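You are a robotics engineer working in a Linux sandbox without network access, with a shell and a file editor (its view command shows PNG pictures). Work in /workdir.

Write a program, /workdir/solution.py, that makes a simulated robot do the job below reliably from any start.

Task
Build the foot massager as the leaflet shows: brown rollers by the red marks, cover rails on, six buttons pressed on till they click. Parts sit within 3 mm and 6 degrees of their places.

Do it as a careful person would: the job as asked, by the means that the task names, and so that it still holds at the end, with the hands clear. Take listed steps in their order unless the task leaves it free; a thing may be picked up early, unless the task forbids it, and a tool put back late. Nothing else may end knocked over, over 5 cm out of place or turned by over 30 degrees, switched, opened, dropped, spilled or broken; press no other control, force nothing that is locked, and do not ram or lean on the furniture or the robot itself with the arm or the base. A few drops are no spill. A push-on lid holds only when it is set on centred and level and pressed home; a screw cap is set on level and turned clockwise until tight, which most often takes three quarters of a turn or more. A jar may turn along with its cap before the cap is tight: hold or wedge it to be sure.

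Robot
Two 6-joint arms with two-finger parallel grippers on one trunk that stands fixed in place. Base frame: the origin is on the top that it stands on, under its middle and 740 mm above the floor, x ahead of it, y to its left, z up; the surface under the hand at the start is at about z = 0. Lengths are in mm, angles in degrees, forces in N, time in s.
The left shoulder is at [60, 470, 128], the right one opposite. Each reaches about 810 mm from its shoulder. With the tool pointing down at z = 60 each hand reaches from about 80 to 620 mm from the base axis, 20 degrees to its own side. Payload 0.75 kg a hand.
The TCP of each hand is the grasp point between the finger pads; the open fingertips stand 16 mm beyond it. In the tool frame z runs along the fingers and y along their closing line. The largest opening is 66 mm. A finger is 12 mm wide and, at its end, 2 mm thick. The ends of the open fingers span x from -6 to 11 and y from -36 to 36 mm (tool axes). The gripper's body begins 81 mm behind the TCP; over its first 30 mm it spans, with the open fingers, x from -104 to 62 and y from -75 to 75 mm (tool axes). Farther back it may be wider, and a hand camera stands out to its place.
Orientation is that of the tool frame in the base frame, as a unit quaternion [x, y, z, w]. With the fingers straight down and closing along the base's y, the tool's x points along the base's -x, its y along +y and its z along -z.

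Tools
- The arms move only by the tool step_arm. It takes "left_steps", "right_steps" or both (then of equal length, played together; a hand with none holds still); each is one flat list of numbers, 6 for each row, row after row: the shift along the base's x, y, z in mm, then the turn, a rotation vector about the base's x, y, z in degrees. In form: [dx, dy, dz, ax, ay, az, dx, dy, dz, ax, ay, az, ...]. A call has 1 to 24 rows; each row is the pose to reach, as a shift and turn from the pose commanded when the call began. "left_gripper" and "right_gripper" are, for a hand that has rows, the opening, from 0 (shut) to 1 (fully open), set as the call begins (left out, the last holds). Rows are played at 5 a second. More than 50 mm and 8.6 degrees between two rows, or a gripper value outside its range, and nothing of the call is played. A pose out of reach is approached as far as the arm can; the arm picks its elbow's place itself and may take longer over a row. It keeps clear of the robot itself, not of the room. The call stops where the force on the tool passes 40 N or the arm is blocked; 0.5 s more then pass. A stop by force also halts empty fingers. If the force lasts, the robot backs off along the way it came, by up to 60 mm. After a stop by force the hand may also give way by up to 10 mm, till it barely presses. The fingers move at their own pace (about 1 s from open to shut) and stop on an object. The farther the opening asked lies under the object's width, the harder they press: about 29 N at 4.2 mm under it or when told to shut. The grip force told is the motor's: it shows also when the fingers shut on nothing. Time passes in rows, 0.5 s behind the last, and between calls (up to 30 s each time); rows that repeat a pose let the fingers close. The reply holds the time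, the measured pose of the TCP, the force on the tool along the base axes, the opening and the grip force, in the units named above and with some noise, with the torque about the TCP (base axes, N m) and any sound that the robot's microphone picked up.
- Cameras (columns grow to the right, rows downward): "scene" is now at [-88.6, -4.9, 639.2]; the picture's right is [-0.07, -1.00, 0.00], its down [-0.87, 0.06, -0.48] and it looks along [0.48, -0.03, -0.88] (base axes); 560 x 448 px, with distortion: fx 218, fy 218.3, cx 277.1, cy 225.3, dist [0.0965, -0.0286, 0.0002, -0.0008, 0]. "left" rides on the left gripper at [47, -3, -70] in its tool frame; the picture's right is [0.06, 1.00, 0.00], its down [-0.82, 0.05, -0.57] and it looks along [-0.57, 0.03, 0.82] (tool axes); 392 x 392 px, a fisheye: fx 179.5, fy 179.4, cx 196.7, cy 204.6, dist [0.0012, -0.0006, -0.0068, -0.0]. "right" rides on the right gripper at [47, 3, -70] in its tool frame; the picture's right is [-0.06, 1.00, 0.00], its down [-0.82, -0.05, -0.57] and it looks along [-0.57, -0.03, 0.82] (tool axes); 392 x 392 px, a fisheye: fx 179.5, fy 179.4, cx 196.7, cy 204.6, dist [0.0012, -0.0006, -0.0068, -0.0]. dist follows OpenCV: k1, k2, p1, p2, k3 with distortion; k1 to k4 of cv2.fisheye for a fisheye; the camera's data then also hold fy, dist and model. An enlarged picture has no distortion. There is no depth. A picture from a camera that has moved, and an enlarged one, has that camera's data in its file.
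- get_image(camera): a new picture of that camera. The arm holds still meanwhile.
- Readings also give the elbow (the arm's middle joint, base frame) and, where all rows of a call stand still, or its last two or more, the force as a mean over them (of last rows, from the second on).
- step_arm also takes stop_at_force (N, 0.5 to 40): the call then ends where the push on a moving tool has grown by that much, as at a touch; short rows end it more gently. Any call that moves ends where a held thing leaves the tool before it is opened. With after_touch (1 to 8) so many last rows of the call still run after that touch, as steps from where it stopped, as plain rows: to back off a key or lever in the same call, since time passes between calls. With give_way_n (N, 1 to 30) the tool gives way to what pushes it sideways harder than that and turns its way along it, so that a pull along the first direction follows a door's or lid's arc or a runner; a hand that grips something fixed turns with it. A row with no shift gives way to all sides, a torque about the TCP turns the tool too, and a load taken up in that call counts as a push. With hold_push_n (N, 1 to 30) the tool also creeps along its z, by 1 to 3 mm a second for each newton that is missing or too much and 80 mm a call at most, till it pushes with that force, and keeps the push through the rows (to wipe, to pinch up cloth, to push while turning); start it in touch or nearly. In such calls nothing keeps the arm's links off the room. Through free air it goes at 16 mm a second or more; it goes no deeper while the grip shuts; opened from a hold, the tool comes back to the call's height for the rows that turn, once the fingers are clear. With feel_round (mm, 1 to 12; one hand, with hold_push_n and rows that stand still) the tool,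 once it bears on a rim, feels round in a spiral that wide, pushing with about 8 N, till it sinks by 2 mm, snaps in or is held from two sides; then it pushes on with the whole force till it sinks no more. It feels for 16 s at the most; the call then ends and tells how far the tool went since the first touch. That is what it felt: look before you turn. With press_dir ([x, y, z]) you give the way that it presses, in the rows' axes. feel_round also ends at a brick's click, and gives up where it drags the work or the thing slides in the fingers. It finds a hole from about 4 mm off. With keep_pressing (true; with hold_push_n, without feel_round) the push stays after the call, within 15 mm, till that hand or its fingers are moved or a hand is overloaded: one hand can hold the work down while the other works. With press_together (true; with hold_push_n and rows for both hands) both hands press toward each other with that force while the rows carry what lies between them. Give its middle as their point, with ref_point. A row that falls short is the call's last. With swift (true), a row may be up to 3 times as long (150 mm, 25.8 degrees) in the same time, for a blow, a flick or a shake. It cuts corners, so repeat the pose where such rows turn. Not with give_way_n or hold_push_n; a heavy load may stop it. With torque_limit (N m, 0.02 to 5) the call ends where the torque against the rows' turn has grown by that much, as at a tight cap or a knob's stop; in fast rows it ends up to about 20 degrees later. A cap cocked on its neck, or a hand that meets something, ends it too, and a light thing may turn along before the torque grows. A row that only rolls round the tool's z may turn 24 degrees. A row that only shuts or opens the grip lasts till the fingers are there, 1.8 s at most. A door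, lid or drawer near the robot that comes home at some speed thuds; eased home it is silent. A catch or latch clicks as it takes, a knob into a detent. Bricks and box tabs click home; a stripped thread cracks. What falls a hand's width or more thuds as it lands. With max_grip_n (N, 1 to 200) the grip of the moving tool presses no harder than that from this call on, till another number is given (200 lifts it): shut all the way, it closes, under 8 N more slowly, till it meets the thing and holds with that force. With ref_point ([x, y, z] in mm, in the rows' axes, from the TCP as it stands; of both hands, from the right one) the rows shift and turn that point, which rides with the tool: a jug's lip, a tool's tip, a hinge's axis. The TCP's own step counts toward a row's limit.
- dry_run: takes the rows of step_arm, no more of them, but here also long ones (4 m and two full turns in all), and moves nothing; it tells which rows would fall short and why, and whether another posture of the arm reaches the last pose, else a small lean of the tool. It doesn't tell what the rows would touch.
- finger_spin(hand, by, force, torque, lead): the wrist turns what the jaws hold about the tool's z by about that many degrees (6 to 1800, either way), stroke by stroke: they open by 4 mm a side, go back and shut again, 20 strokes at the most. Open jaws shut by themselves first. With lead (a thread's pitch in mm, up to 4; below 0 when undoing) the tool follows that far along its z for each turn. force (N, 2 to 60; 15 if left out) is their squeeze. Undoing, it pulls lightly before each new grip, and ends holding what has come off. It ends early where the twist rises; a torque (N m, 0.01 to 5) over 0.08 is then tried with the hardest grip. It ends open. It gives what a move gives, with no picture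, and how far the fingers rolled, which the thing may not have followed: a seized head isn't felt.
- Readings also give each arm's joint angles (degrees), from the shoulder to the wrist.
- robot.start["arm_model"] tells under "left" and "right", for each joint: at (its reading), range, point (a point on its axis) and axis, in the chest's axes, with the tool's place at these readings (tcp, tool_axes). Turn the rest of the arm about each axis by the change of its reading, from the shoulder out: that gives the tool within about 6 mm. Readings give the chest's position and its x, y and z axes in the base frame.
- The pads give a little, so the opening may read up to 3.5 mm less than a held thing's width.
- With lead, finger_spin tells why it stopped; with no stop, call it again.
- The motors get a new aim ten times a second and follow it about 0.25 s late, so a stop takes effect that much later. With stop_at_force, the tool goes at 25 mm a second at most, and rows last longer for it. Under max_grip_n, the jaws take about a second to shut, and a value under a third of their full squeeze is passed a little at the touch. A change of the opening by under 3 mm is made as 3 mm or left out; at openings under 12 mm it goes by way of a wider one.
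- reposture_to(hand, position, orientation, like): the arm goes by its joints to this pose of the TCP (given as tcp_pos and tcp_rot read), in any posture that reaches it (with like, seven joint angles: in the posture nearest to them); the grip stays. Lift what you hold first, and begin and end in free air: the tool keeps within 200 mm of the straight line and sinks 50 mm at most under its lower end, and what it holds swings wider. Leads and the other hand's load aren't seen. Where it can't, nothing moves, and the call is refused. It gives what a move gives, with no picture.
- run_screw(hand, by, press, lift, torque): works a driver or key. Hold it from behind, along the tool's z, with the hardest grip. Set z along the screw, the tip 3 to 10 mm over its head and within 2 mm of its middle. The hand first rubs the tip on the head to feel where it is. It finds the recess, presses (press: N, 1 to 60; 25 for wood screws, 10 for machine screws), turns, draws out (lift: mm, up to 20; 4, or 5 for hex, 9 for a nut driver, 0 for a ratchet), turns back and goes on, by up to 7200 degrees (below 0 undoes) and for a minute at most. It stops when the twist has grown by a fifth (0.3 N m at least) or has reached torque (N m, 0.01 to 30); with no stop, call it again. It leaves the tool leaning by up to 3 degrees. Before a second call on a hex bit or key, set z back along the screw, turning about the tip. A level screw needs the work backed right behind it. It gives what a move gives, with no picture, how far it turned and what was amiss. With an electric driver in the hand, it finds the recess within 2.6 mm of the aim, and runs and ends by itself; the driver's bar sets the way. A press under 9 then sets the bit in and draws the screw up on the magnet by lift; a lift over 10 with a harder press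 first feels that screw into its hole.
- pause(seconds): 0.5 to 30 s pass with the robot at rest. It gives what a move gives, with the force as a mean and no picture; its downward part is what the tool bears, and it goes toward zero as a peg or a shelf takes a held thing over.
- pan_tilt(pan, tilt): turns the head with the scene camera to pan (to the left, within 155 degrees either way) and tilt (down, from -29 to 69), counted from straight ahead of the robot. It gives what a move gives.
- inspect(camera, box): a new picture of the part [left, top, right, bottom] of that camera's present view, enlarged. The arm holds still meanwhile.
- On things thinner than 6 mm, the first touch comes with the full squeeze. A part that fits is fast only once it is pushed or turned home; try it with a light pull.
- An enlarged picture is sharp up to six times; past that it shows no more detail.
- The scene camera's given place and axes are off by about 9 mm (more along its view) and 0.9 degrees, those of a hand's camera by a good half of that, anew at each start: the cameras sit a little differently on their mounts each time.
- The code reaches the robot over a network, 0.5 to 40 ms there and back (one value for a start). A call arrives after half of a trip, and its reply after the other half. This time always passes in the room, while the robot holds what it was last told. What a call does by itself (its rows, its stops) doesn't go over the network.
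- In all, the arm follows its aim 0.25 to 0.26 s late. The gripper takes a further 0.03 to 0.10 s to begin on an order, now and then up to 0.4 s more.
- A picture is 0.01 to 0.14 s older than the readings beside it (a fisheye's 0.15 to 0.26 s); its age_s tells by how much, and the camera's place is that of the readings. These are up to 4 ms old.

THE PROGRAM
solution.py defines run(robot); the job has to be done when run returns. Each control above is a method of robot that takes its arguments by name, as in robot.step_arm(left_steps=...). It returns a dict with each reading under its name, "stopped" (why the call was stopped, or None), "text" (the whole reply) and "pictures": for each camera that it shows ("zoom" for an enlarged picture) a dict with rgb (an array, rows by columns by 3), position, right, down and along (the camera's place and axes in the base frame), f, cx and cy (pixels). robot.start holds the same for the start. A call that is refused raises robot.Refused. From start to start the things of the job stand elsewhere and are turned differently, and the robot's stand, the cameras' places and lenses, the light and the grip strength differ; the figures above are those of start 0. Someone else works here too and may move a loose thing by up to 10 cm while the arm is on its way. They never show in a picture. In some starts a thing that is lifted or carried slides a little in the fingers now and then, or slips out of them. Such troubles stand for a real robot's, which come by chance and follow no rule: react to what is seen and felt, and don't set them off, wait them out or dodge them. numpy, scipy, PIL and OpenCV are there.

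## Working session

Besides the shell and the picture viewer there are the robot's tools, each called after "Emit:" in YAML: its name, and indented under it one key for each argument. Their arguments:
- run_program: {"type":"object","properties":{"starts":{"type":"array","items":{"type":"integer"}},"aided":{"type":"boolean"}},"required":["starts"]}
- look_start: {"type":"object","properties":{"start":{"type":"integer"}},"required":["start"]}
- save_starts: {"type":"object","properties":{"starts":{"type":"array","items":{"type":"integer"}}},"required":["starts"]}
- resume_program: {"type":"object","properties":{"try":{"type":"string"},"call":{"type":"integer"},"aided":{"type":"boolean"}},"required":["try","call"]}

Start 0 reads:
time_s: 0.0
left_tcp_pos: [288.3, 15.0, 217.9]
left_tcp_rot: [0.002, 1.0, 0.008, -0.003]
left_wrist_force: [0.3, -0.1, 0.3]
left_ft_torque: [0.02, 0.06, 0.0]
left_opening: 66.0
left_finger_force: 0.0
left_joint angles: [63.3, 35.6, 0.0, 38.8, 0.0, 106.5, 63.1]
left_elbow: [159.9, 271.0, 336.9]
right_tcp_pos: [322.7, -265.3, 260.8]
right_tcp_rot: [-0.001, 1.0, -0.004, -0.005]
right_wrist_force: [-0.1, 0.0, 0.4]
right_ft_torque: [0.04, -0.01, 0.0]
right_opening: 66.0
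right_finger_force: 0.0
right_joint angles: [37.9, -4.2, 0.0, 88.7, 0.0, 96.3, 37.7]
right_elbow: [89.1, -447.1, 432.0]
chest position: [-0.0, 0.1, 128.0]
chest axes: [[1.0, 0.0, 0.0], [0.0, 1.0, 0.0], [0.0, 0.0, 1.0]]
head pan, tilt: [-3.9, 61.1]
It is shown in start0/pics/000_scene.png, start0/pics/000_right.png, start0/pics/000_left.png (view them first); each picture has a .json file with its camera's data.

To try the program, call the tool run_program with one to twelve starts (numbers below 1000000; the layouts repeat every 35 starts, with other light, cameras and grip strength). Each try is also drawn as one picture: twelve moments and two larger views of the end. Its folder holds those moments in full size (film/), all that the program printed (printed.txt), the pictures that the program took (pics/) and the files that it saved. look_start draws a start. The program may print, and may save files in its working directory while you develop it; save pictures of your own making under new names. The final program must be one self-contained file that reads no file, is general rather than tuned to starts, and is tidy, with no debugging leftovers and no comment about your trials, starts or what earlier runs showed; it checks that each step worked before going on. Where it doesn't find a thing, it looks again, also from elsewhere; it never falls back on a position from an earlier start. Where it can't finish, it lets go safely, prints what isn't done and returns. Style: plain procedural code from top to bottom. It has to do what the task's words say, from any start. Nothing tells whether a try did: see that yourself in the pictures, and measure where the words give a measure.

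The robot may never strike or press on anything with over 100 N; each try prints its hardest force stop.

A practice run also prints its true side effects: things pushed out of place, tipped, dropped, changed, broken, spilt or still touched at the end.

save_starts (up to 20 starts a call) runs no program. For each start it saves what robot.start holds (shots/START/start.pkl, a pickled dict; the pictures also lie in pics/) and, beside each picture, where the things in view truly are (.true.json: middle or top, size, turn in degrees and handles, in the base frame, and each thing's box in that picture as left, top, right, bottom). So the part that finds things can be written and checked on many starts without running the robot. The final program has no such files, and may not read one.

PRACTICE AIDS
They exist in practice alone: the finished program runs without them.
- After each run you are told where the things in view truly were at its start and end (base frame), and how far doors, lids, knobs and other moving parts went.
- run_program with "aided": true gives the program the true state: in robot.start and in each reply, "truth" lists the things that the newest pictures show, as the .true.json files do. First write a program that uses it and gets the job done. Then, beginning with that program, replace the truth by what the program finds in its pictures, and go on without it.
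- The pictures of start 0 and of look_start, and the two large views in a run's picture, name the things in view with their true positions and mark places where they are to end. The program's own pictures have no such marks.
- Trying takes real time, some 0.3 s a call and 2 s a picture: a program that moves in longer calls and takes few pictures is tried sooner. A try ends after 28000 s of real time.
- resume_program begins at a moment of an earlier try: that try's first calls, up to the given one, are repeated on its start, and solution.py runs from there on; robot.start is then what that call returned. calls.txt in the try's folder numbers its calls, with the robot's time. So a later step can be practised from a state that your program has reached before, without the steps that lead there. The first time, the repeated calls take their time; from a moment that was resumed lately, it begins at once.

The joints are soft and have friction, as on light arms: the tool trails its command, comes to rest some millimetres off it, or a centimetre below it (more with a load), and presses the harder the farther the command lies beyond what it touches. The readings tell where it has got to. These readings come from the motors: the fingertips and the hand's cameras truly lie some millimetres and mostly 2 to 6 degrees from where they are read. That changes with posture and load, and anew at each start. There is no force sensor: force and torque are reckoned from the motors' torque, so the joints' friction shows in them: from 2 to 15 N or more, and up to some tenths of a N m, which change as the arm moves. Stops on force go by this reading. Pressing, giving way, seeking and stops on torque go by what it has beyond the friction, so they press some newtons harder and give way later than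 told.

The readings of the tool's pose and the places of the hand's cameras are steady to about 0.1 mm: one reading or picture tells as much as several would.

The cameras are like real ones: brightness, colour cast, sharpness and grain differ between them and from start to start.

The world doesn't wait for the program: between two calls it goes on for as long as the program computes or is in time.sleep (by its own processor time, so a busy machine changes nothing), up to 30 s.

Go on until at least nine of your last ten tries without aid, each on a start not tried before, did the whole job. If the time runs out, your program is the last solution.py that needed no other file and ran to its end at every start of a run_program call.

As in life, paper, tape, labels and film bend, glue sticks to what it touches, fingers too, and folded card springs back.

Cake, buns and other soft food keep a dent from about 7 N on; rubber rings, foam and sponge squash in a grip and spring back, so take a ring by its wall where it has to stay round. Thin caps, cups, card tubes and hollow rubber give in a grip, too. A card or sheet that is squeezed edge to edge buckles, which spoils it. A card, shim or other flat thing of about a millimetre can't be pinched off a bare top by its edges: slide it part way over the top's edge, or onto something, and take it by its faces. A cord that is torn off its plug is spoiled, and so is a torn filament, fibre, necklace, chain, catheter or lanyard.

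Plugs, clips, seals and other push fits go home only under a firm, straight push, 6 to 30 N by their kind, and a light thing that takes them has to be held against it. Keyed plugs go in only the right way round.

```bash
cd /workdir; ls -laR . | head -50; for f in start0/pics/*.json; do echo $f; cat $f; echo; done; nproc; free -g; python3 -c "import cv2, numpy, scipy; print(cv2.__version__, numpy.__version__, scipy.__version__)"
```

```text
.:
total 16
drwxr-xr-x  4 agent agent 4096 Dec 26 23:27 .
drwxr-xr-x 22 root  root  4096 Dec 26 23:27 ..
drwxr-xr-x  2 agent agent 4096 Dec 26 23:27 pics
drwxr-xr-x  3 agent agent 4096 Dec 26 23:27 start0

./pics:
total 8
drwxr-xr-x 2 agent agent 4096 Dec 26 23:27 .
drwxr-xr-x 4 agent agent 4096 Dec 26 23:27 ..

./start0:
total 12
drwxr-xr-x 3 agent agent 4096 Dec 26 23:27 .
drwxr-xr-x 4 agent agent 4096 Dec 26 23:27 ..
drwxr-xr-x 2 agent agent 4096 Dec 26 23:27 pics

./start0/pics:
total 748
drwxr-xr-x 2 agent agent   4096 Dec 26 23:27 .
drwxr-xr-x 3 agent agent   4096 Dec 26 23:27 ..
-rw-r--r-- 1 agent agent    269 Jan  1  1970 000_left.json
-rw-r--r-- 1 agent agent 220855 Jan  1  1970 000_left.png
-rw-r--r-- 1 agent agent    271 Jan  1  1970 000_right.json
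-rw-r--r-- 1 agent agent 198872 Jan  1  1970 000_right.png
-rw-r--r-- 1 agent agent    272 Jan  1  1970 000_scene.json
-rw-r--r-- 1 agent agent 322883 Jan  1  1970 000_scene.png
start0/pics/000_left.json
{"position": [240.4, 11.9, 288.5], "right": [-0.0546, 0.9983, 0.0157], "down": [0.8204, 0.0358, 0.5706], "along": [0.5691, 0.0441, -0.8211], "f": 179.5, "cx": 196.7, "cy": 204.6, "fy": 179.4, "dist": [0.0012, -0.0006, -0.0068, -0.0], "model": "fisheye", "age_s": 0.152}
start0/pics/000_right.json
{"position": [276.6, -261.5, 332.6], "right": [0.0578, 0.9983, -0.0094], "down": [0.8224, -0.0423, 0.5673], "along": [0.566, -0.0405, -0.8234], "f": 179.5, "cx": 196.7, "cy": 204.6, "fy": 179.4, "dist": [0.0012, -0.0006, -0.0068, -0.0], "model": "fisheye", "age_s": 0.23}
start0/pics/000_scene.json
{"position": [-88.6, -4.9, 639.2], "right": [-0.0686, -0.9976, 0.0], "down": [-0.8731, 0.06, -0.4838], "along": [0.4827, -0.0332, -0.8752], "f": 218.0, "cx": 277.1, "cy": 225.3, "fy": 218.3, "dist": [0.0965, -0.0286, 0.0002, -0.0008, 0], "model": "radial", "age_s": 0.045}
2
               total        used        free      shared  buff/cache   available
Mem:               3           0           3           0           0           3
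Swap:              0           0           0
4.12.0 2.3.5 1.16.1
```

View /workdir/start0/pics/000_scene.png

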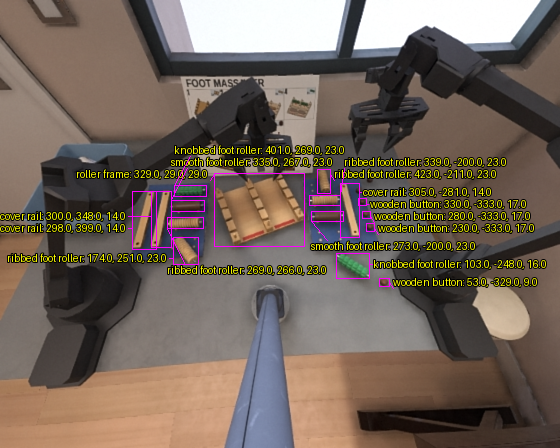

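View /workdir/start0/pics/000_right.png

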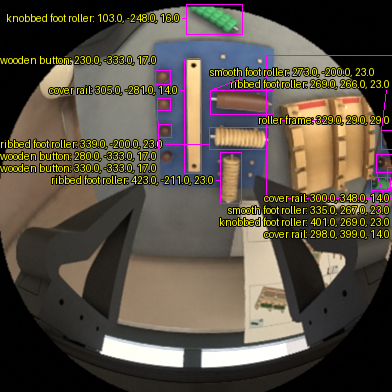

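View /workdir/start0/pics/000_left.png

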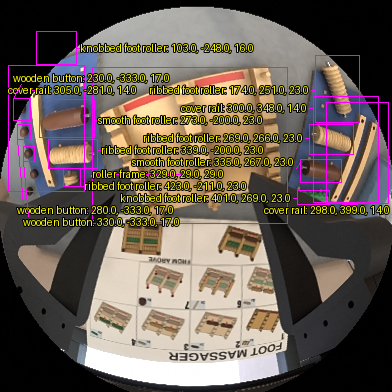

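Emit:
save_starts:
  starts: [0,1,2,3,4,5,6,7,8,9,10,11,12,13,14,15,16,17,18,19]

```text
shots/0: start.pkl, pics/000_scene.true.json, pics/000_right.true.json, pics/000_left.true.json
shots/1: start.pkl, pics/000_scene.true.json, pics/000_right.true.json, pics/000_left.true.json
shots/2: start.pkl, pics/000_scene.true.json, pics/000_right.true.json, pics/000_left.true.json
shots/3: start.pkl, pics/000_scene.true.json, pics/000_right.true.json, pics/000_left.true.json
shots/4: start.pkl, pics/000_scene.true.json, pics/000_right.true.json, pics/000_left.true.json
shots/5: start.pkl, pics/000_scene.true.json, pics/000_right.true.json, pics/000_left.true.json
shots/6: start.pkl, pics/000_scene.true.json, pics/000_right.true.json, pics/000_left.true.json
shots/7: start.pkl, pics/000_scene.true.json, pics/000_right.true.json, pics/000_left.true.json
shots/8: start.pkl, pics/000_scene.true.json, pics/000_right.true.json, pics/000_left.true.json
shots/9: start.pkl, pics/000_scene.true.json, pics/000_right.true.json, pics/000_left.true.json
shots/10: start.pkl, pics/000_scene.true.json, pics/000_right.true.json, pics/000_left.true.json
shots/11: start.pkl, pics/000_scene.true.json, pics/000_right.true.json, pics/000_left.true.json
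shots/12: start.pkl, pics/000_scene.true.json, pics/000_right.true.json, pics/000_left.true.json
shots/13: start.pkl, pics/000_scene.true.json, pics/000_right.true.json, pics/000_left.true.json
shots/14: start.pkl, pics/000_scene.true.json, pics/000_right.true.json, pics/000_left.true.json
shots/15: start.pkl, pics/000_scene.true.json, pics/000_right.true.json, pics/000_left.true.json
shots/16: start.pkl, pics/000_scene.true.json, pics/000_right.true.json, pics/000_left.true.json
shots/17: start.pkl, pics/000_scene.true.json, pics/000_right.true.json, pics/000_left.true.json
shots/18: start.pkl, pics/000_scene.true.json, pics/000_right.true.json, pics/000_left.true.json
shots/19: start.pkl, pics/000_scene.true.json, pics/000_right.true.json, pics/000_left.true.json
```

Emit:
look_start:
  start: 1

```text
time_s: 0.0
left_tcp_pos: [345.2, 70.1, 218.1]
left_tcp_rot: [0.002, 1.0, 0.005, -0.004]
left_wrist_force: [0.5, -0.4, 0.0]
left_ft_torque: [0.0, 0.02, 0.02]
left_opening: 66.0
left_finger_force: 0.0
left_joint angles: [54.5, 29.6, 0.0, 49.2, 0.1, 102.1, 54.1]
left_elbow: [175.9, 307.0, 359.0]
right_tcp_pos: [343.4, -237.3, 251.8]
right_tcp_rot: [-0.002, 1.0, -0.005, -0.006]
right_wrist_force: [0.4, 0.3, -0.3]
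right_ft_torque: [-0.01, 0.0, 0.0]
right_opening: 66.0
right_finger_force: 0.0
right_joint angles: [39.4, 2.2, 0.0, 82.9, 0.0, 95.8, 39.1]
right_elbow: [114.9, -425.0, 426.0]
chest position: [-0.0, 0.1, 127.9]
chest axes: [[1.0, 0.0, 0.0], [0.0, 1.0, 0.0], [0.0, 0.0, 1.0]]
head pan, tilt: [-1.1, 57.7]
pictures: runs/002_start1/pics/000_scene.png, runs/002_start1/pics/000_right.png, runs/002_start1/pics/000_left.png
```

```bash
cd /workdir; ls -R shots/0; cat shots/0/pics/000_scene.true.json; python3 -c "
import pickle
d=pickle.load(open('shots/0/start.pkl','rb'))
for k,v in d.items():
    if k=='pictures':
        for c,p in v.items():
            print(c,{a:(b if a!='rgb' else b.shape) for a,b in p.items()})
    else: print(k,':',v)
"
```

```text
shots/0:
pics
start.pkl

shots/0/pics:
000_left.json
000_left.png
000_left.true.json
000_right.json
000_right.png
000_right.true.json
000_scene.json
000_scene.png
000_scene.true.json
{"time_s": 0.0, "things": [{"name": "roller frame", "centre": [329.0, 29.0, 29.0], "size": [248.0, 212.0, 57.0], "yaw": -70.0, "tilt": 0, "foot_top_z": [0.0, 57.0], "box": [214, 173, 304, 246]}, {"name": "smooth foot roller", "centre": [335.0, 267.0, 23.0], "size": [106.0, 31.0, 31.0], "yaw": -89.0, "tilt": 3, "foot_top_z": [7.0, 40.0], "box": [171, 200, 204, 211]}, {"name": "ribbed foot roller", "centre": [174.0, 251.0, 23.0], "size": [106.0, 31.0, 31.0], "yaw": -140.0, "tilt": 11, "foot_top_z": [5.0, 41.0], "box": [173, 237, 198, 264]}, {"name": "knobbed foot roller", "centre": [401.0, 269.0, 23.0], "size": [106.0, 31.0, 31.0], "yaw": -89.0, "tilt": 3, "foot_top_z": [7.0, 40.0], "box": [174, 185, 206, 196]}, {"name": "ribbed foot roller", "centre": [269.0, 266.0, 23.0], "size": [106.0, 31.0, 31.0], "yaw": -89.0, "tilt": 3, "foot_top_z": [7.0, 40.0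], "box": [167, 217, 203, 228]}, {"name": "smooth foot roller", "centre": [273.0, -200.0, 23.0], "size": [106.0, 31.0, 31.0], "yaw": -90.0, "tilt": 3, "foot_top_z": [7.0, 40.0], "box": [311, 211, 343, 221]}, {"name": "ribbed foot roller", "centre": [423.0, -211.0, 23.0], "size": [106.0, 31.0, 31.0], "yaw": -179.0, "tilt": 11, "foot_top_z": [5.0, 41.0], "box": [317, 169, 330, 193]}, {"name": "knobbed foot roller", "centre": [103.0, -248.0, 16.0], "size": [106.0, 31.0, 31.0], "yaw": 50.0, "tilt": 0, "foot_top_z": [0.0, 31.0], "box": [336, 253, 369, 278]}, {"name": "ribbed foot roller", "centre": [339.0, -200.0, 23.0], "size": [106.0, 31.0, 31.0], "yaw": -90.0, "tilt": 3, "foot_top_z": [7.0, 40.0], "box": [309, 195, 340, 205]}, {"name": "cover rail", "centre": [300.0, 348.0, 14.0], "size": [22.0, 210.0, 12.0], "yaw": -89.0, "tilt": 0, "foot_top_z": [8.0, 20.0], "box": [151, 191, 171, 247]}, {"name": "cover rail", "centre": [298.0, 399.0, 14.0], "size": [22.0, 210.0, 12.0], "yaw": -89.0, "tilt": 0, "foot_top_z": [8.0, 20.0], "box": [132, 191, 156, 249]}, {"name": "cover rail", "centre": [305.0, -281.0, 14.0], "size": [22.0, 210.0, 12.0], "yaw": -90.0, "tilt": 0, "foot_top_z": [8.0, 20.0], "box": [340, 183, 359, 237]}, {"name": "wooden button", "centre": [53.0, -329.0, 9.0], "size": [21.0, 21.0, 18.0], "yaw": 169.0, "tilt": 0, "foot_top_z": [0.0, 18.0], "box": [379, 278, 389, 286]}, {"name": "wooden button", "centre": [230.0, -333.0, 17.0], "size": [21.0, 21.0, 18.0], "yaw": -90.0, "tilt": 0, "foot_top_z": [8.0, 26.0], "box": [366, 223, 374, 231]}, {"name": "wooden button", "centre": [280.0, -333.0, 17.0], "size": [21.0, 21.0, 18.0], "yaw": -90.0, "tilt": 0, "foot_top_z": [8.0, 26.0], "box": [362, 211, 370, 218]}, {"name": "wooden button", "centre": [330.0, -333.0, 17.0], "size":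 [21.0, 21.0, 18.0], "yaw": -90.0, "tilt": 0, "foot_top_z": [8.0, 26.0], "box": [358, 198, 366, 205]}]}stopped : None
text : time_s: 0.0
left_tcp_pos: [288.3, 15.0, 217.9]
left_tcp_rot: [0.002, 1.0, 0.008, -0.003]
left_wrist_force: [0.3, -0.1, 0.3]
left_ft_torque: [0.02, 0.06, 0.0]
left_opening: 66.0
left_finger_force: 0.0
left_joint angles: [63.3, 35.6, 0.0, 38.8, 0.0, 106.5, 63.1]
left_elbow: [159.9, 271.0, 336.9]
right_tcp_pos: [322.7, -265.3, 260.8]
right_tcp_rot: [-0.001, 1.0, -0.004, -0.005]
right_wrist_force: [-0.1, 0.0, 0.4]
right_ft_torque: [0.04, -0.01, 0.0]
right_opening: 66.0
right_finger_force: 0.0
right_joint angles: [37.9, -4.2, 0.0, 88.7, 0.0, 96.3, 37.7]
right_elbow: [89.1, -447.1, 432.0]
chest position: [-0.0, 0.1, 128.0]
chest axes: [[1.0, 0.0, 0.0], [0.0, 1.0, 0.0], [0.0, 0.0, 1.0]]
head pan, tilt: [-3.9, 61.1]
time_s : 0.0
left_tcp_pos : [288.3, 15.0, 217.9]
left_tcp_rot : [0.002, 1.0, 0.008, -0.003]
left_wrist_force : [0.3, -0.1, 0.3]
left_ft_torque : [0.02, 0.06, 0.0]
left_opening : 66.0
left_finger_force : 0.0
left_joint angles : [63.3, 35.6, 0.0, 38.8, 0.0, 106.5, 63.1]
left_elbow : [159.9, 271.0, 336.9]
right_tcp_pos : [322.7, -265.3, 260.8]
right_tcp_rot : [-0.001, 1.0, -0.004, -0.005]
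right_wrist_force : [-0.1, 0.0, 0.4]
right_ft_torque : [0.04, -0.01, 0.0]
right_opening : 66.0
right_finger_force : 0.0
right_joint angles : [37.9, -4.2, 0.0, 88.7, 0.0, 96.3, 37.7]
right_elbow : [89.1, -447.1, 432.0]
chest position : [-0.0, 0.1, 128.0]
chest axes : [[1.0, 0.0, 0.0], [0.0, 1.0, 0.0], [0.0, 0.0, 1.0]]
head pan, tilt : [-3.9, 61.1]
scene {'position': array([-88.6,  -4.9, 639.2]), 'right': array([-0.0686, -0.9976,  0.    ]), 'down': array([-0.8731,  0.06  , -0.4838]), 'along': array([ 0.4827, -0.0332, -0.8752]), 'f': 218.0, 'cx': 277.1, 'cy': 225.3, 'fy': 218.3, 'dist': array([ 0.0965, -0.0286,  0.0002, -0.0008,  0.    ]), 'model': 'radial', 'age_s': 0.045, 'rgb': (448, 560, 3)}
right {'position': array([ 276.6, -261.5,  332.6]), 'right': array([ 0.0578,  0.9983, -0.0094]), 'down': array([ 0.8224, -0.0423,  0.5673]), 'along': array([ 0.566 , -0.0405, -0.8234]), 'f': 179.5, 'cx': 196.7, 'cy': 204.6, 'fy': 179.4, 'dist': array([ 0.0012, -0.0006, -0.0068, -0.    ]), 'model': 'fisheye', 'age_s': 0.23, 'rgb': (392, 392, 3)}
left {'position': array([240.4,  11.9, 288.5]), 'right': array([-0.0546,  0.9983,  0.0157]), 'down': array([0.8204, 0.0358, 0.5706]), 'along': array([ 0.5691,  0.0441, -0.8211]), 'f': 179.5, 'cx': 196.7, 'cy': 204.6, 'fy': 179.4, 'dist': array([ 0.0012, -0.0006, -0.0068, -0.    ]), 'model': 'fisheye', 'age_s': 0.152, 'rgb': (392, 392, 3)}
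arm_model : {'left': {'at': [63.35, 35.63, 0.0, 38.82, 0.01, 106.52, 63.06], 'range': [[-175.0, 175.0], [-104.0, 70.0], [0.0, 0.0], [2.0, 178.0], [-175.0, 175.0], [-105.0, 126.0], [-175.0, 175.0]], 'point': [[60.0, 470.0, -48.0], [60.0, 470.0, 0.0], [60.0, 470.0, 0.0], [160.1, 270.6, 209.2], [246.5, 98.3, 262.8], [289.7, 12.2, 289.6], [288.9, 13.8, 184.9]], 'axis': [[0.0, 0.0, -1.0], [0.8938, 0.4486, 0.0], [0.0, 0.0, 0.0], [0.8938, 0.4486, 0.0], [-0.4321, 0.861, -0.268], [0.8938, 0.4485, -0.0002], [0.0078, -0.0151, 0.9999]], 'slides': [False, False, False, False, False, False, False], 'tcp': [288.3, 15.2, 89.9], 'tool_axes': [[-1.0, 0.0042, 0.0071], [0.0043, 0.9999, 0.015], [-0.007, 0.0151, -0.9999]]}, 'right': {'at': [37.93, -4.22, 0.0, 88.74, -0.01, 96.33, 37.74], 'range': [[-175.0, 175.0], [-104.0, 70.0], [0.0, 0.0], [2.0, 178.0], [-175.0, 175.0], [-105.0, 126.0], [-175.0, 175.0]], 'point': [[60.0, -470.0, -48.0], [60.0, -470.0, 0.0], [60.0, -470.0, 0.0], [89.4, -447.1, 303.6], [246.4, -324.7, 322.7], [325.0, -263.5, 332.3], [323.8, -264.5, 227.6]], 'axis': [[0.0, 0.0, 1.0], [-0.6147, 0.7887, 0.0], [0.0, 0.0, 0.0], [-0.6147, 0.7887, 0.0], [0.7851, 0.6119, 0.0956], [-0.6147, 0.7887, -0.0002], [-0.0115, -0.0092, -0.9999]], 'slides': [False, False, False, False, False, False, False], 'tcp': [322.7, -265.3, 132.6], 'tool_axes': [[-0.9999, -0.0025, 0.0107], [-0.0026, 1.0, -0.0092], [-0.0107, -0.0092, -0.9999]]}}
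```

View /workdir/runs/002_start1/pics/000_scene.png

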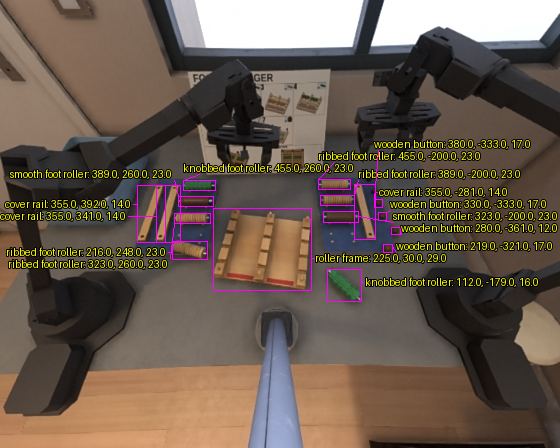

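```bash
cd /workdir; mkdir -p v; cat > tools.py <<'E'
import numpy as np, cv2, pickle, json
def montage(ims, cols, scale=1):
    h=max(i.shape[0] for i in ims); w=max(i.shape[1] for i in ims)
    rows=(len(ims)+cols-1)//cols
    M=np.zeros((rows*h,cols*w,3),np.uint8)
    for k,i in enumerate(ims):
        M[(k//cols)*h:(k//cols)*h+i.shape[0],(k%cols)*w:(k%cols)*w+i.shape[1]]=i
    if scale!=1: M=cv2.resize(M,None,fx=scale,fy=scale,interpolation=cv2.INTER_CUBIC if scale>1 else cv2.INTER_AREA)
    return M
E
python3 -c "
from tools import *
ims=[]
for s in range(20):
    d=pickle.load(open(f'shots/{s}/start.pkl','rb'))
    im=d['pictures']['scene']['rgb'][60:330,100:440,::-1].copy()
    cv2.putText(im,str(s),(5,20),0,0.7,(0,255,255),2)
    ims.append(im)
cv2.imwrite('v/m1.png',montage(ims[:9],3,1.6))
cv2.imwrite('v/m2.png',montage(ims[9:18],3,1.6))
"
```

```text
(no output)
```

View /workdir/v/m1.png

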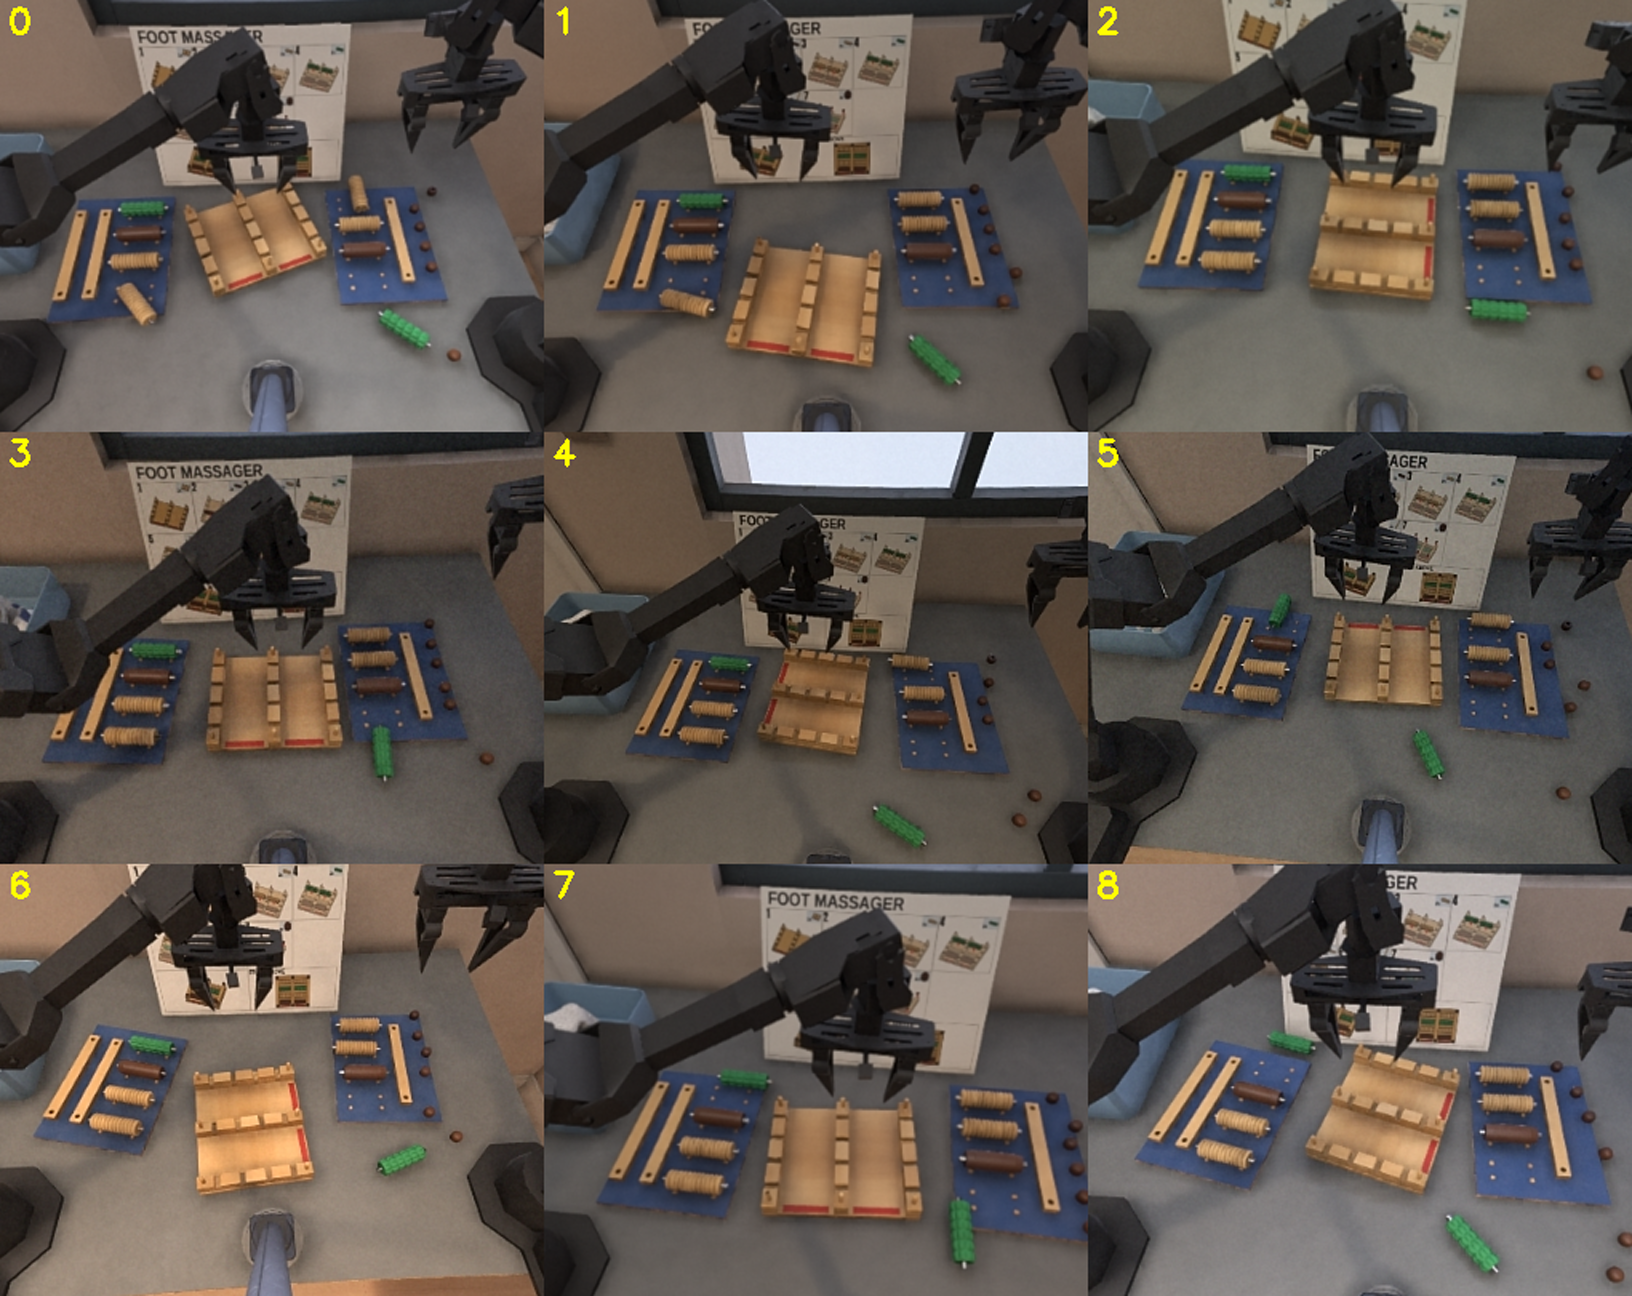

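Emit:
save_starts:
  starts: [20,21,22,23,24,25,26,27,28,29,30,31,32,33,34]

```text
shots/20: start.pkl, pics/000_scene.true.json, pics/000_right.true.json, pics/000_left.true.json
shots/21: start.pkl, pics/000_scene.true.json, pics/000_right.true.json, pics/000_left.true.json
shots/22: start.pkl, pics/000_scene.true.json, pics/000_right.true.json, pics/000_left.true.json
shots/23: start.pkl, pics/000_scene.true.json, pics/000_right.true.json, pics/000_left.true.json
shots/24: start.pkl, pics/000_scene.true.json, pics/000_right.true.json, pics/000_left.true.json
shots/25: start.pkl, pics/000_scene.true.json, pics/000_right.true.json, pics/000_left.true.json
shots/26: start.pkl, pics/000_scene.true.json, pics/000_right.true.json, pics/000_left.true.json
shots/27: start.pkl, pics/000_scene.true.json, pics/000_right.true.json, pics/000_left.true.json
shots/28: start.pkl, pics/000_scene.true.json, pics/000_right.true.json, pics/000_left.true.json
shots/29: start.pkl, pics/000_scene.true.json, pics/000_right.true.json, pics/000_left.true.json
shots/30: start.pkl, pics/000_scene.true.json, pics/000_right.true.json, pics/000_left.true.json
shots/31: start.pkl, pics/000_scene.true.json, pics/000_right.true.json, pics/000_left.true.json
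shots/32: start.pkl, pics/000_scene.true.json, pics/000_right.true.json, pics/000_left.true.json
shots/33: start.pkl, pics/000_scene.true.json, pics/000_right.true.json, pics/000_left.true.json
shots/34: start.pkl, pics/000_scene.true.json, pics/000_right.true.json, pics/000_left.true.json
```

```bash
cd /workdir; python3 -c "
import json
for s in range(35):
    T={}
    for c in ['scene','left','right']:
        for t in json.load(open(f'shots/{s}/pics/000_{c}.true.json'))['things']:
            T[(t['name'],tuple(t['centre']))]=t
    print('==',s,len(T))
    by={}
    for (n,c),t in sorted(T.items()):
        by.setdefault(n,[]).append('(%d,%d,%d|%d,%d)'%(*c,t['yaw'],t['tilt']))
    for n,l in by.items(): print('  ',n[:7],' '.join(l))
" > v/layouts.txt; head -130 v/layouts.txt; grep 'roller ' v/layouts.txt | grep -v foot
```

```text
== 0 16
   cover r (298,399,14|-89,0) (300,348,14|-89,0) (305,-281,14|-90,0)
   knobbed (103,-248,16|50,0) (401,269,23|-89,3)
   ribbed  (174,251,23|-140,11) (269,266,23|-89,3) (339,-200,23|-90,3) (423,-211,23|-179,11)
   roller  (329,29,29|-70,0)
   smooth  (273,-200,23|-90,3) (335,267,23|-89,3)
   wooden  (53,-329,9|169,0) (230,-333,17|-90,0) (280,-333,17|-90,0) (330,-333,17|-90,0)
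== 1 16
   cover r (355,-281,14|-90,0) (355,341,14|-90,0) (355,392,14|-90,0)
   knobbed (112,-179,16|42,0) (455,260,23|-90,3)
   ribbed  (216,248,23|73,11) (323,260,23|-90,3) (389,-200,23|-90,3) (455,-200,23|-90,3)
   roller  (225,30,29|-99,0)
   smooth  (323,-200,23|-90,3) (389,260,23|-90,3)
   wooden  (219,-321,17|-67,0) (280,-361,12|-20,31) (330,-333,17|-90,0) (380,-333,17|-90,0)
== 2 16
   cover r (351,407,14|-89,0) (352,356,14|-89,0) (355,-281,14|-90,0)
   knobbed (186,-188,16|87,0) (453,277,23|-89,3)
   ribbed  (255,273,23|-89,3) (321,274,23|-89,3) (389,-200,23|-90,3) (455,-200,23|-90,3)
   roller  (335,18,29|-4,0)
   smooth  (323,-200,23|-90,3) (387,276,23|-89,3)
   wooden  (93,-327,9|15,0) (280,-333,17|-90,0) (322,-328,17|80,0) (380,-333,17|-90,0)
== 3 16
   cover r (335,342,14|-94,0) (339,393,14|-94,0) (355,-281,14|-90,0)
   knobbed (182,-185,20|-4,14) (428,254,23|-94,3)
   ribbed  (231,269,23|-94,3) (297,264,23|-94,3) (389,-200,23|-90,3) (455,-200,23|-90,3)
   roller  (308,8,29|-90,0)
   smooth  (323,-200,23|-90,3) (363,259,23|-94,3)
   wooden  (171,-370,9|-9,0) (280,-333,17|-90,0) (319,-334,17|163,0) (380,-333,17|-90,0)
== 4 16
   cover r (355,-281,14|-90,0) (361,346,14|-94,0) (364,397,14|-94,0)
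   knobbed (98,-123,16|-123,120) (456,259,23|-94,3)
   ribbed  (258,271,23|-94,3) (324,267,23|-94,3) (389,-200,23|-90,3) (483,-180,23|-97,11)
   roller  (372,40,29|173,0)
   smooth  (323,-200,23|-90,3) (390,263,23|-94,3)
   wooden  (123,-341,9|102,0) (170,-382,9|72,0) (330,-333,17|-90,0) (380,-333,17|-90,0)
== 5 16
   cover r (332,362,14|-91,0) (333,413,14|-91,0) (355,-281,14|-90,0)
   knobbed (143,-78,16|27,20) (464,290,23|-5,11)
   ribbed  (233,283,23|-91,3) (299,282,23|-91,3) (389,-200,23|-90,3) (487,-210,23|-91,11)
   roller  (355,27,29|93,0)
   smooth  (323,-200,23|-90,3) (365,281,23|-91,3)
   wooden  (101,-320,9|-135,0) (279,-362,12|-29,27) (336,-397,10|167,90) (380,-333,17|-90,0)
== 6 16
   cover r (348,348,14|-104,0) (360,397,14|-104,0) (362,-292,14|-94,0)
   knobbed (135,-249,16|111,0) (426,245,23|-104,3)
   ribbed  (234,292,23|-104,3) (298,277,23|-104,3) (400,-201,23|-95,10) (465,-217,23|-93,3)
   roller  (222,36,29|5,0)
   smooth  (334,-209,23|-93,3) (362,261,23|-104,3)
   wooden  (182,-370,9|-112,0) (235,-327,17|-83,0) (334,-342,17|-94,0) (386,-357,17|-125,0)
== 7 16
   cover r (327,354,14|-91,0) (328,405,14|-91,0) (355,-281,14|-90,0)
   knobbed (195,-144,21|-177,9) (455,249,24|-91,0)
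   ribbed  (227,275,23|-91,3) (293,274,23|-91,3) (389,-200,23|-90,3) (455,-200,23|-90,3)
   roller  (308,47,29|-85,0)
   smooth  (323,-200,23|-90,3) (359,272,23|-91,3)
   wooden  (230,-333,17|-90,0) (280,-333,17|-90,0) (330,-333,17|-90,0) (380,-333,17|-90,0)
== 8 16
   cover r (355,-281,14|-90,0) (359,344,14|-102,0) (370,394,14|-102,0)
   knobbed (127,-126,16|42,12) (515,223,15|-103,169)
   ribbed  (245,285,23|-102,3) (310,272,23|-102,3) (389,-200,23|-90,3) (455,-200,23|-90,3)
   roller  (351,17,29|-16,0)
   smooth  (323,-200,23|-90,3) (374,259,23|-102,3)
   wooden  (103,-330,9|-48,0) (157,-359,9|173,0) (304,-360,12|-64,30) (375,-344,17|-150,0)
== 9 16
   cover r (355,-281,14|-90,0) (357,392,14|-89,0) (358,341,14|-89,0)
   knobbed (152,-160,16|-66,0) (459,261,23|-89,3)
   ribbed  (261,258,23|-89,3) (327,259,23|-89,3) (389,-200,23|-90,3) (491,-148,23|118,11)
   roller  (353,35,29|0,0)
   smooth  (323,-200,23|-90,3) (393,260,23|-89,3)
   wooden  (173,-354,9|33,0) (259,-333,17|-140,0) (330,-333,17|-90,0) (380,-333,17|-90,0)
== 10 16
   cover r (355,-281,14|-90,0) (357,391,14|-88,0) (359,340,14|-88,0)
   knobbed (102,-230,16|110,89) (462,263,23|-88,3)
   ribbed  (264,255,23|-88,3) (330,258,23|-88,3) (389,-200,23|-90,3) (502,-116,18|-71,146)
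   roller  (251,28,29|8,0)
   smooth  (323,-200,23|-90,3) (396,260,23|-88,3)
   wooden  (180,-321,9|-50,0) (237,-341,17|108,0) (330,-333,17|-90,0) (380,-333,17|-90,0)
== 11 16
   cover r (290,384,14|97,0) (329,316,14|-93,0) (372,-286,14|-89,0)
   knobbed (118,-186,16|21,0) (425,231,23|-93,3)
   ribbed  (227,239,23|-93,3) (293,236,23|-93,3) (404,-205,23|-89,3) (470,-204,23|-89,3)
   roller  (222,-1,29|-89,0)
   smooth  (338,-206,23|-89,3) (359,233,23|-93,3)
   wooden  (145,-349,9|113,0) (253,-351,17|-94,0) (336,-337,17|-23,0) (386,-351,17|8,0)
== 12 16
   cover r (343,352,14|-96,0) (349,402,14|-96,0) (355,-281,14|-90,0)
   knobbed (175,-146,19|176,13) (502,168,15|-108,124)
   ribbed  (237,281,23|-96,3) (303,275,23|-96,3) (389,-200,23|-90,3) (513,-128,15|92,149)
   roller  (228,7,29|0,0)
   smooth  (323,-200,23|-90,3) (368,268,23|-96,3)
   wooden  (159,-361,9|47,0) (280,-333,17|-90,0) (343,-325,17|128,0) (380,-333,17|-90,0)
== 13 16
   cover r (355,-281,14|-90,0) (366,353,14|-95,0) (370,404,14|-95,0)
   knobbed (170,-252,19|-15,23) (458,264,23|-95,3)
   ribbed  (232,297,23|-54,34) (325,276,23|-95,3) (389,-200,23|-90,3) (455,-200,23|-90,3)
   roller  (293,-7,29|179,0)
   smooth  (323,-200,23|-90,3) (392,270,23|-95,3)
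   wooden  (166,-338,9|-147,0) (280,-333,17|-90,0) (330,-333,17|-90,0) (380,-333,17|-90,0)
== 14 16
   cover r (351,390,14|-87,0) (354,339,14|-87,0) (355,-281,14|-90,0)
   knobbed (93,-159,16|45,0) (458,264,23|-87,3)
   ribbed  (260,253,23|-87,3) (326,257,23|-87,3) (389,-200,23|-90,3) (455,-200,23|-90,3)
   roller  (325,39,29|-91,0)
   smooth  (323,-200,23|-90,3) (392,260,23|-87,3)
   wooden  (158,-354,9|-59,0) (280,-333,17|-90,0) (330,-333,17|-90,0) (380,-333,17|-90,0)
== 15 16
   cover r (333,394,14|86,0) (355,-281,14|-90,0) (355,341,14|-90,0)
   knobbed (214,-188,24|87,0) (508,222,21|87,112)
   ribbed  (255,260,23|-90,3) (321,260,23|-90,4) (389,-200,23|-90,3) (455,-200,23|-90,3)
   roller  (321,31,29|-98,0)
   smooth  (323,-200,23|-90,3) (421,244,23|-79,11)
   wooden  (107,-336,9|-154,0) (280,-333,17|-90,0) (330,-333,17|-90,0) (380,-333,17|-90,0)
== 16 16
   cover r (346,289,14|-93,0) (349,340,14|-93,0) (355,-331,14|-90,0)
   knobbed (121,-313,16|141,33) (441,203,23|-93,3)
   ribbed  (244,214,23|-93,3) (310,211,23|-93,3) (389,-250,23|-90,3) (455,-250,23|-90,3)
   roller  (310,-26,29|-101,0)
   smooth  (323,-250,23|-90,3) (375,207,23|-93,3)
   wooden  (163,-378,10|-85,90) (276,-431,9|-46,180) (330,-383,17|-90,0) (380,-383,17|-90,0)
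== 17 16
   cover r (329,344,14|-90,0) (329,395,14|-90,0) (356,-278,14|-89,0)
   knobbed (216,-153,23|55,56) (429,263,23|-90,3)
   ribbed  (231,263,23|-90,3) (297,263,23|-90,3) (389,-196,23|-89,3) (455,-195,23|-89,3)
   roller  (291,46,29|-92,0)
   smooth  (323,-197,23|-89,3) (363,263,23|-90,3)
   wooden  (155,-350,9|96,0) (282,-331,17|-89,0) (332,-330,17|-89,0) (382,-329,17|-89,0)
== 18 16
   cover r (338,406,14|-90,0) (339,355,14|-90,0) (355,-281,14|-90,0)
   knobbed (99,-219,16|-78,9) (439,274,23|-90,3)
   ribbed  (241,274,23|-90,3) (307,274,23|-90,3) (389,-200,23|-90,3) (455,-200,23|-90,3)
   roller  (329,29,29|-70,0)
   roller  (225,30,29|-99,0)
   roller  (335,18,29|-4,0)
   roller  (308,8,29|-90,0)
   roller  (372,40,29|173,0)
   roller  (355,27,29|93,0)
   roller  (222,36,29|5,0)
   roller  (308,47,29|-85,0)
   roller  (351,17,29|-16,0)
   roller  (353,35,29|0,0)
   roller  (251,28,29|8,0)
   roller  (222,-1,29|-89,0)
   roller  (228,7,29|0,0)
   roller  (293,-7,29|179,0)
   roller  (325,39,29|-91,0)
   roller  (321,31,29|-98,0)
   roller  (310,-26,29|-101,0)
   roller  (291,46,29|-92,0)
   roller  (253,42,29|154,0)
   roller  (333,2,29|-10,0)
   roller  (314,43,29|-89,0)
   roller  (290,43,29|-89,0)
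   roller  (271,63,29|-178,0)
   roller  (366,42,29|-6,0)
   roller  (302,58,29|-86,0)
   roller  (370,-40,29|168,0)
   roller  (238,25,29|-105,0)
   roller  (379,43,29|90,0)
   roller  (224,24,29|-168,0)
   roller  (248,10,29|-167,0)
   roller  (375,28,29|-174,0)
   roller  (296,21,29|-89,0)
   roller  (365,34,29|-83,0)
   roller  (360,33,29|81,0)
   roller  (335,59,29|170,0)
```

```bash
cd /workdir; cat > solution.py <<'E'
import numpy as np
def run(robot):
    r = robot.step_arm(left_steps=[v for k in range(1,8) for v in (0,k*40,k*5,0,0,0)])
    print(r['text'])
    r = robot.pan_tilt(pan=0, tilt=50)
    print(r['text'])
    r = robot.get_image(camera='scene')
    print(r['text'])
    p=r['pictures']['scene']
    def proj(P):
        d=np.array(P)-p['position']; z=d@p['along']
        return p['cx']+p['f']*(d@p['right'])/z, p['cy']+p['f']*(d@p['down'])/z
    u,v=proj([590,30,110])
    for box in ([u-80,v-65,u+80,v+65],[u-80,v-65,u+5,v+5],[u-5,v-65,u+80,v+5],[u-80,v-5,u+5,v+65],[u-5,v-5,u+80,v+65]):
        r=robot.inspect(camera='scene',box=[int(b) for b in box]); print(r['text'])
        print({k:(v if k!='rgb' else v.shape) for k,v in r['pictures']['zoom'].items()})
    u,v=proj([330,30,30])
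    r=robot.inspect(camera='scene',box=[int(b) for b in (u-55,v-50,u+55,v+50)]); print(r['text'])
    r=robot.inspect(camera='scene',box=[int(b) for b in (u-160,v-50,u+160,v+120)]); print(r['text'])
    r=robot.inspect(camera='right',box=[140,50,270,180]); print(r['text'])
    print({k:(v if k!='rgb' else v.shape) for k,v in r['pictures']['zoom'].items()})
    r=robot.inspect(camera='left',box=[130,50,260,180]); print(r['text'])
    print(r.keys())
E
```

```text
(no output)
```

Emit:
run_program:
  starts: [0]
  aided: true

```text
start 0: the program ran to its end; ended at 3 s after 12 calls; force stops 0; side effects: none; picture: runs/004_start0/film.png
truly, at the start (base frame, mm): roller frame middle [329.0, 29.0, 29.0], turned -70.0 degrees; smooth foot roller middle [335.0, 267.0, 23.0], turned -89.0 degrees; ribbed foot roller middle [174.0, 251.0, 23.0], turned -140.0 degrees; knobbed foot roller middle [401.0, 269.0, 23.0], turned -89.0 degrees; ribbed foot roller middle [269.0, 266.0, 23.0], turned -89.0 degrees; smooth foot roller middle [273.0, -200.0, 23.0], turned -90.0 degrees; ribbed foot roller middle [423.0, -211.0, 23.0], turned -179.0 degrees; knobbed foot roller middle [103.0, -248.0, 16.0], turned 50.0 degrees; ribbed foot roller middle [339.0, -200.0, 23.0], turned -90.0 degrees; cover rail middle [300.0, 348.0, 14.0], turned -89.0 degrees; cover rail middle [298.0, 399.0, 14.0], turned -89.0 degrees; cover rail middle [305.0, -281.0, 14.0], turned -90.0 degrees; wooden button middle [53.0, -329.0, 9.0], turned 169.0 degrees; wooden button middle [230.0, -333.0, 17.0], turned -90.0 degrees; wooden button middle [280.0, -333.0, 17.0], turned -90.0 degrees; wooden button middle [330.0, -333.0, 17.0], turned -90.0 degrees
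truly, at the end (base frame, mm): roller frame middle [329.0, 29.0, 29.0], turned -70.0 degrees; smooth foot roller middle [335.0, 267.0, 23.0], turned -89.0 degrees; ribbed foot roller middle [174.0, 251.0, 23.0], turned -140.0 degrees; knobbed foot roller middle [401.0, 269.0, 23.0], turned -89.0 degrees; ribbed foot roller middle [269.0, 266.0, 23.0], turned -89.0 degrees; smooth foot roller middle [273.0, -200.0, 23.0], turned -90.0 degrees; ribbed foot roller middle [423.0, -211.0, 23.0], turned -179.0 degrees; knobbed foot roller middle [103.0, -248.0, 16.0], turned 50.0 degrees; ribbed foot roller middle [339.0, -200.0, 23.0], turned -90.0 degrees; cover rail middle [300.0, 348.0, 14.0], turned -89.0 degrees; cover rail middle [298.0, 399.0, 14.0], turned -89.0 degrees; cover rail middle [305.0, -281.0, 14.0], turned -90.0 degrees; wooden button middle [53.0, -329.0, 9.0], turned 169.0 degrees; wooden button middle [230.0, -333.0, 17.0], turned -90.0 degrees; wooden button middle [280.0, -333.0, 17.0], turned -90.0 degrees; wooden button middle [330.0, -333.0, 17.0], turned -90.0 degrees
cp_rot: [-0.001, 1.0, -0.004, -0.005]
right_wrist_force: [-0.6, -1.4, -1.2]
right_ft_torque: [0.06, -0.11, -0.02]
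right_opening: 66.0
right_finger_force: 0.1
right_joint angles: [37.9, -4.2, 0.0, 88.7, 0.0, 96.4, 37.7]
right_elbow: [89.1, -447.1, 432.0]
chest position: [-0.0, 0.1, 128.0]
chest axes: [[1.0, 0.0, 0.0], [0.0, 1.0, 0.0], [0.0, 0.0, 1.0]]
head pan, tilt: [0.1, 50.1]
taken
3.49 times; it has an f, cx and cy of its own
{'position': array([-7.490e+01,  2.000e-01,  6.542e+02]), 'right': array([ 0.0013, -1.    ,  0.    ]), 'down': array([-0.767 , -0.001 , -0.6417]), 'along': array([ 0.6417,  0.0008, -0.767 ]), 'f': 760.7, 'cx': 306.9, 'cy': 366.3, 'age_s': 0.031, 'rgb': (445, 560, 3)}
6.51 times; it has an f, cx and cy of its own
{'position': array([-7.490e+01,  2.000e-01,  6.542e+02]), 'right': array([ 0.0013, -1.    ,  0.    ]), 'down': array([-0.767 , -0.001 , -0.6417]), 'along': array([ 0.6417,  0.0008, -0.767 ]), 'f': 1420.0, 'cx': 571.4, 'cy': 683.8, 'age_s': 0.018, 'rgb': (445, 560, 3)}
6.54 times; it has an f, cx and cy of its own
{'position': array([-7.490e+01,  2.000e-01,  6.542e+02]), 'right': array([ 0.0013, -1.    ,  0.    ]), 'down': array([-0.7669, -0.001 , -0.6417]), 'along': array([ 0.6417,  0.0008, -0.7669]), 'f': 1424.7, 'cx': 90.2, 'cy': 686.1, 'age_s': 0.038, 'rgb': (445, 560, 3)}
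6.39 times; it has an f, cx and cy of its own
{'position': array([-7.490e+01,  2.000e-01,  6.542e+02]), 'right': array([ 0.0013, -1.    ,  0.    ]), 'down': array([-0.7669, -0.001 , -0.6417]), 'along': array([ 0.6417,  0.0008, -0.7669]), 'f': 1393.5, 'cx': 567.0, 'cy': 300.4, 'age_s': 0.024, 'rgb': (445, 560, 3)}
6.39 times; it has an f, cx and cy of its own
{'position': array([-7.490e+01,  2.000e-01,  6.542e+02]), 'right': array([ 0.0013, -1.    ,  0.    ]), 'down': array([-0.7669, -0.001 , -0.6417]), 'along': array([ 0.6417,  0.0008, -0.7669]), 'f': 1393.5, 'cx': 94.2, 'cy': 300.4, 'age_s': 0.044, 'rgb': (445, 560, 3)}
4.50 times; it has an f, cx and cy of its own
1.82 times; it has an f, cx and cy of its own
1.90 times; it has an f, cx and cy of its own
{'position': array([ 276.6, -261.5,  332.6]), 'right': array([ 0.0578,  0.9983, -0.0096]), 'down': array([ 0.8226, -0.0422,  0.567 ]), 'along': array([ 0.5657, -0.0406, -0.8236]), 'f': 341.7, 'cx': 169.1, 'cy': 439.0, 'age_s': 0.223, 'rgb': (392, 392, 3)}
1.94 times; it has an f, cx and cy of its own
dict_keys(['stopped', 'text', '1.94 times; it has an f, cx and cy of its own', 'truth', 'pictures'])
```

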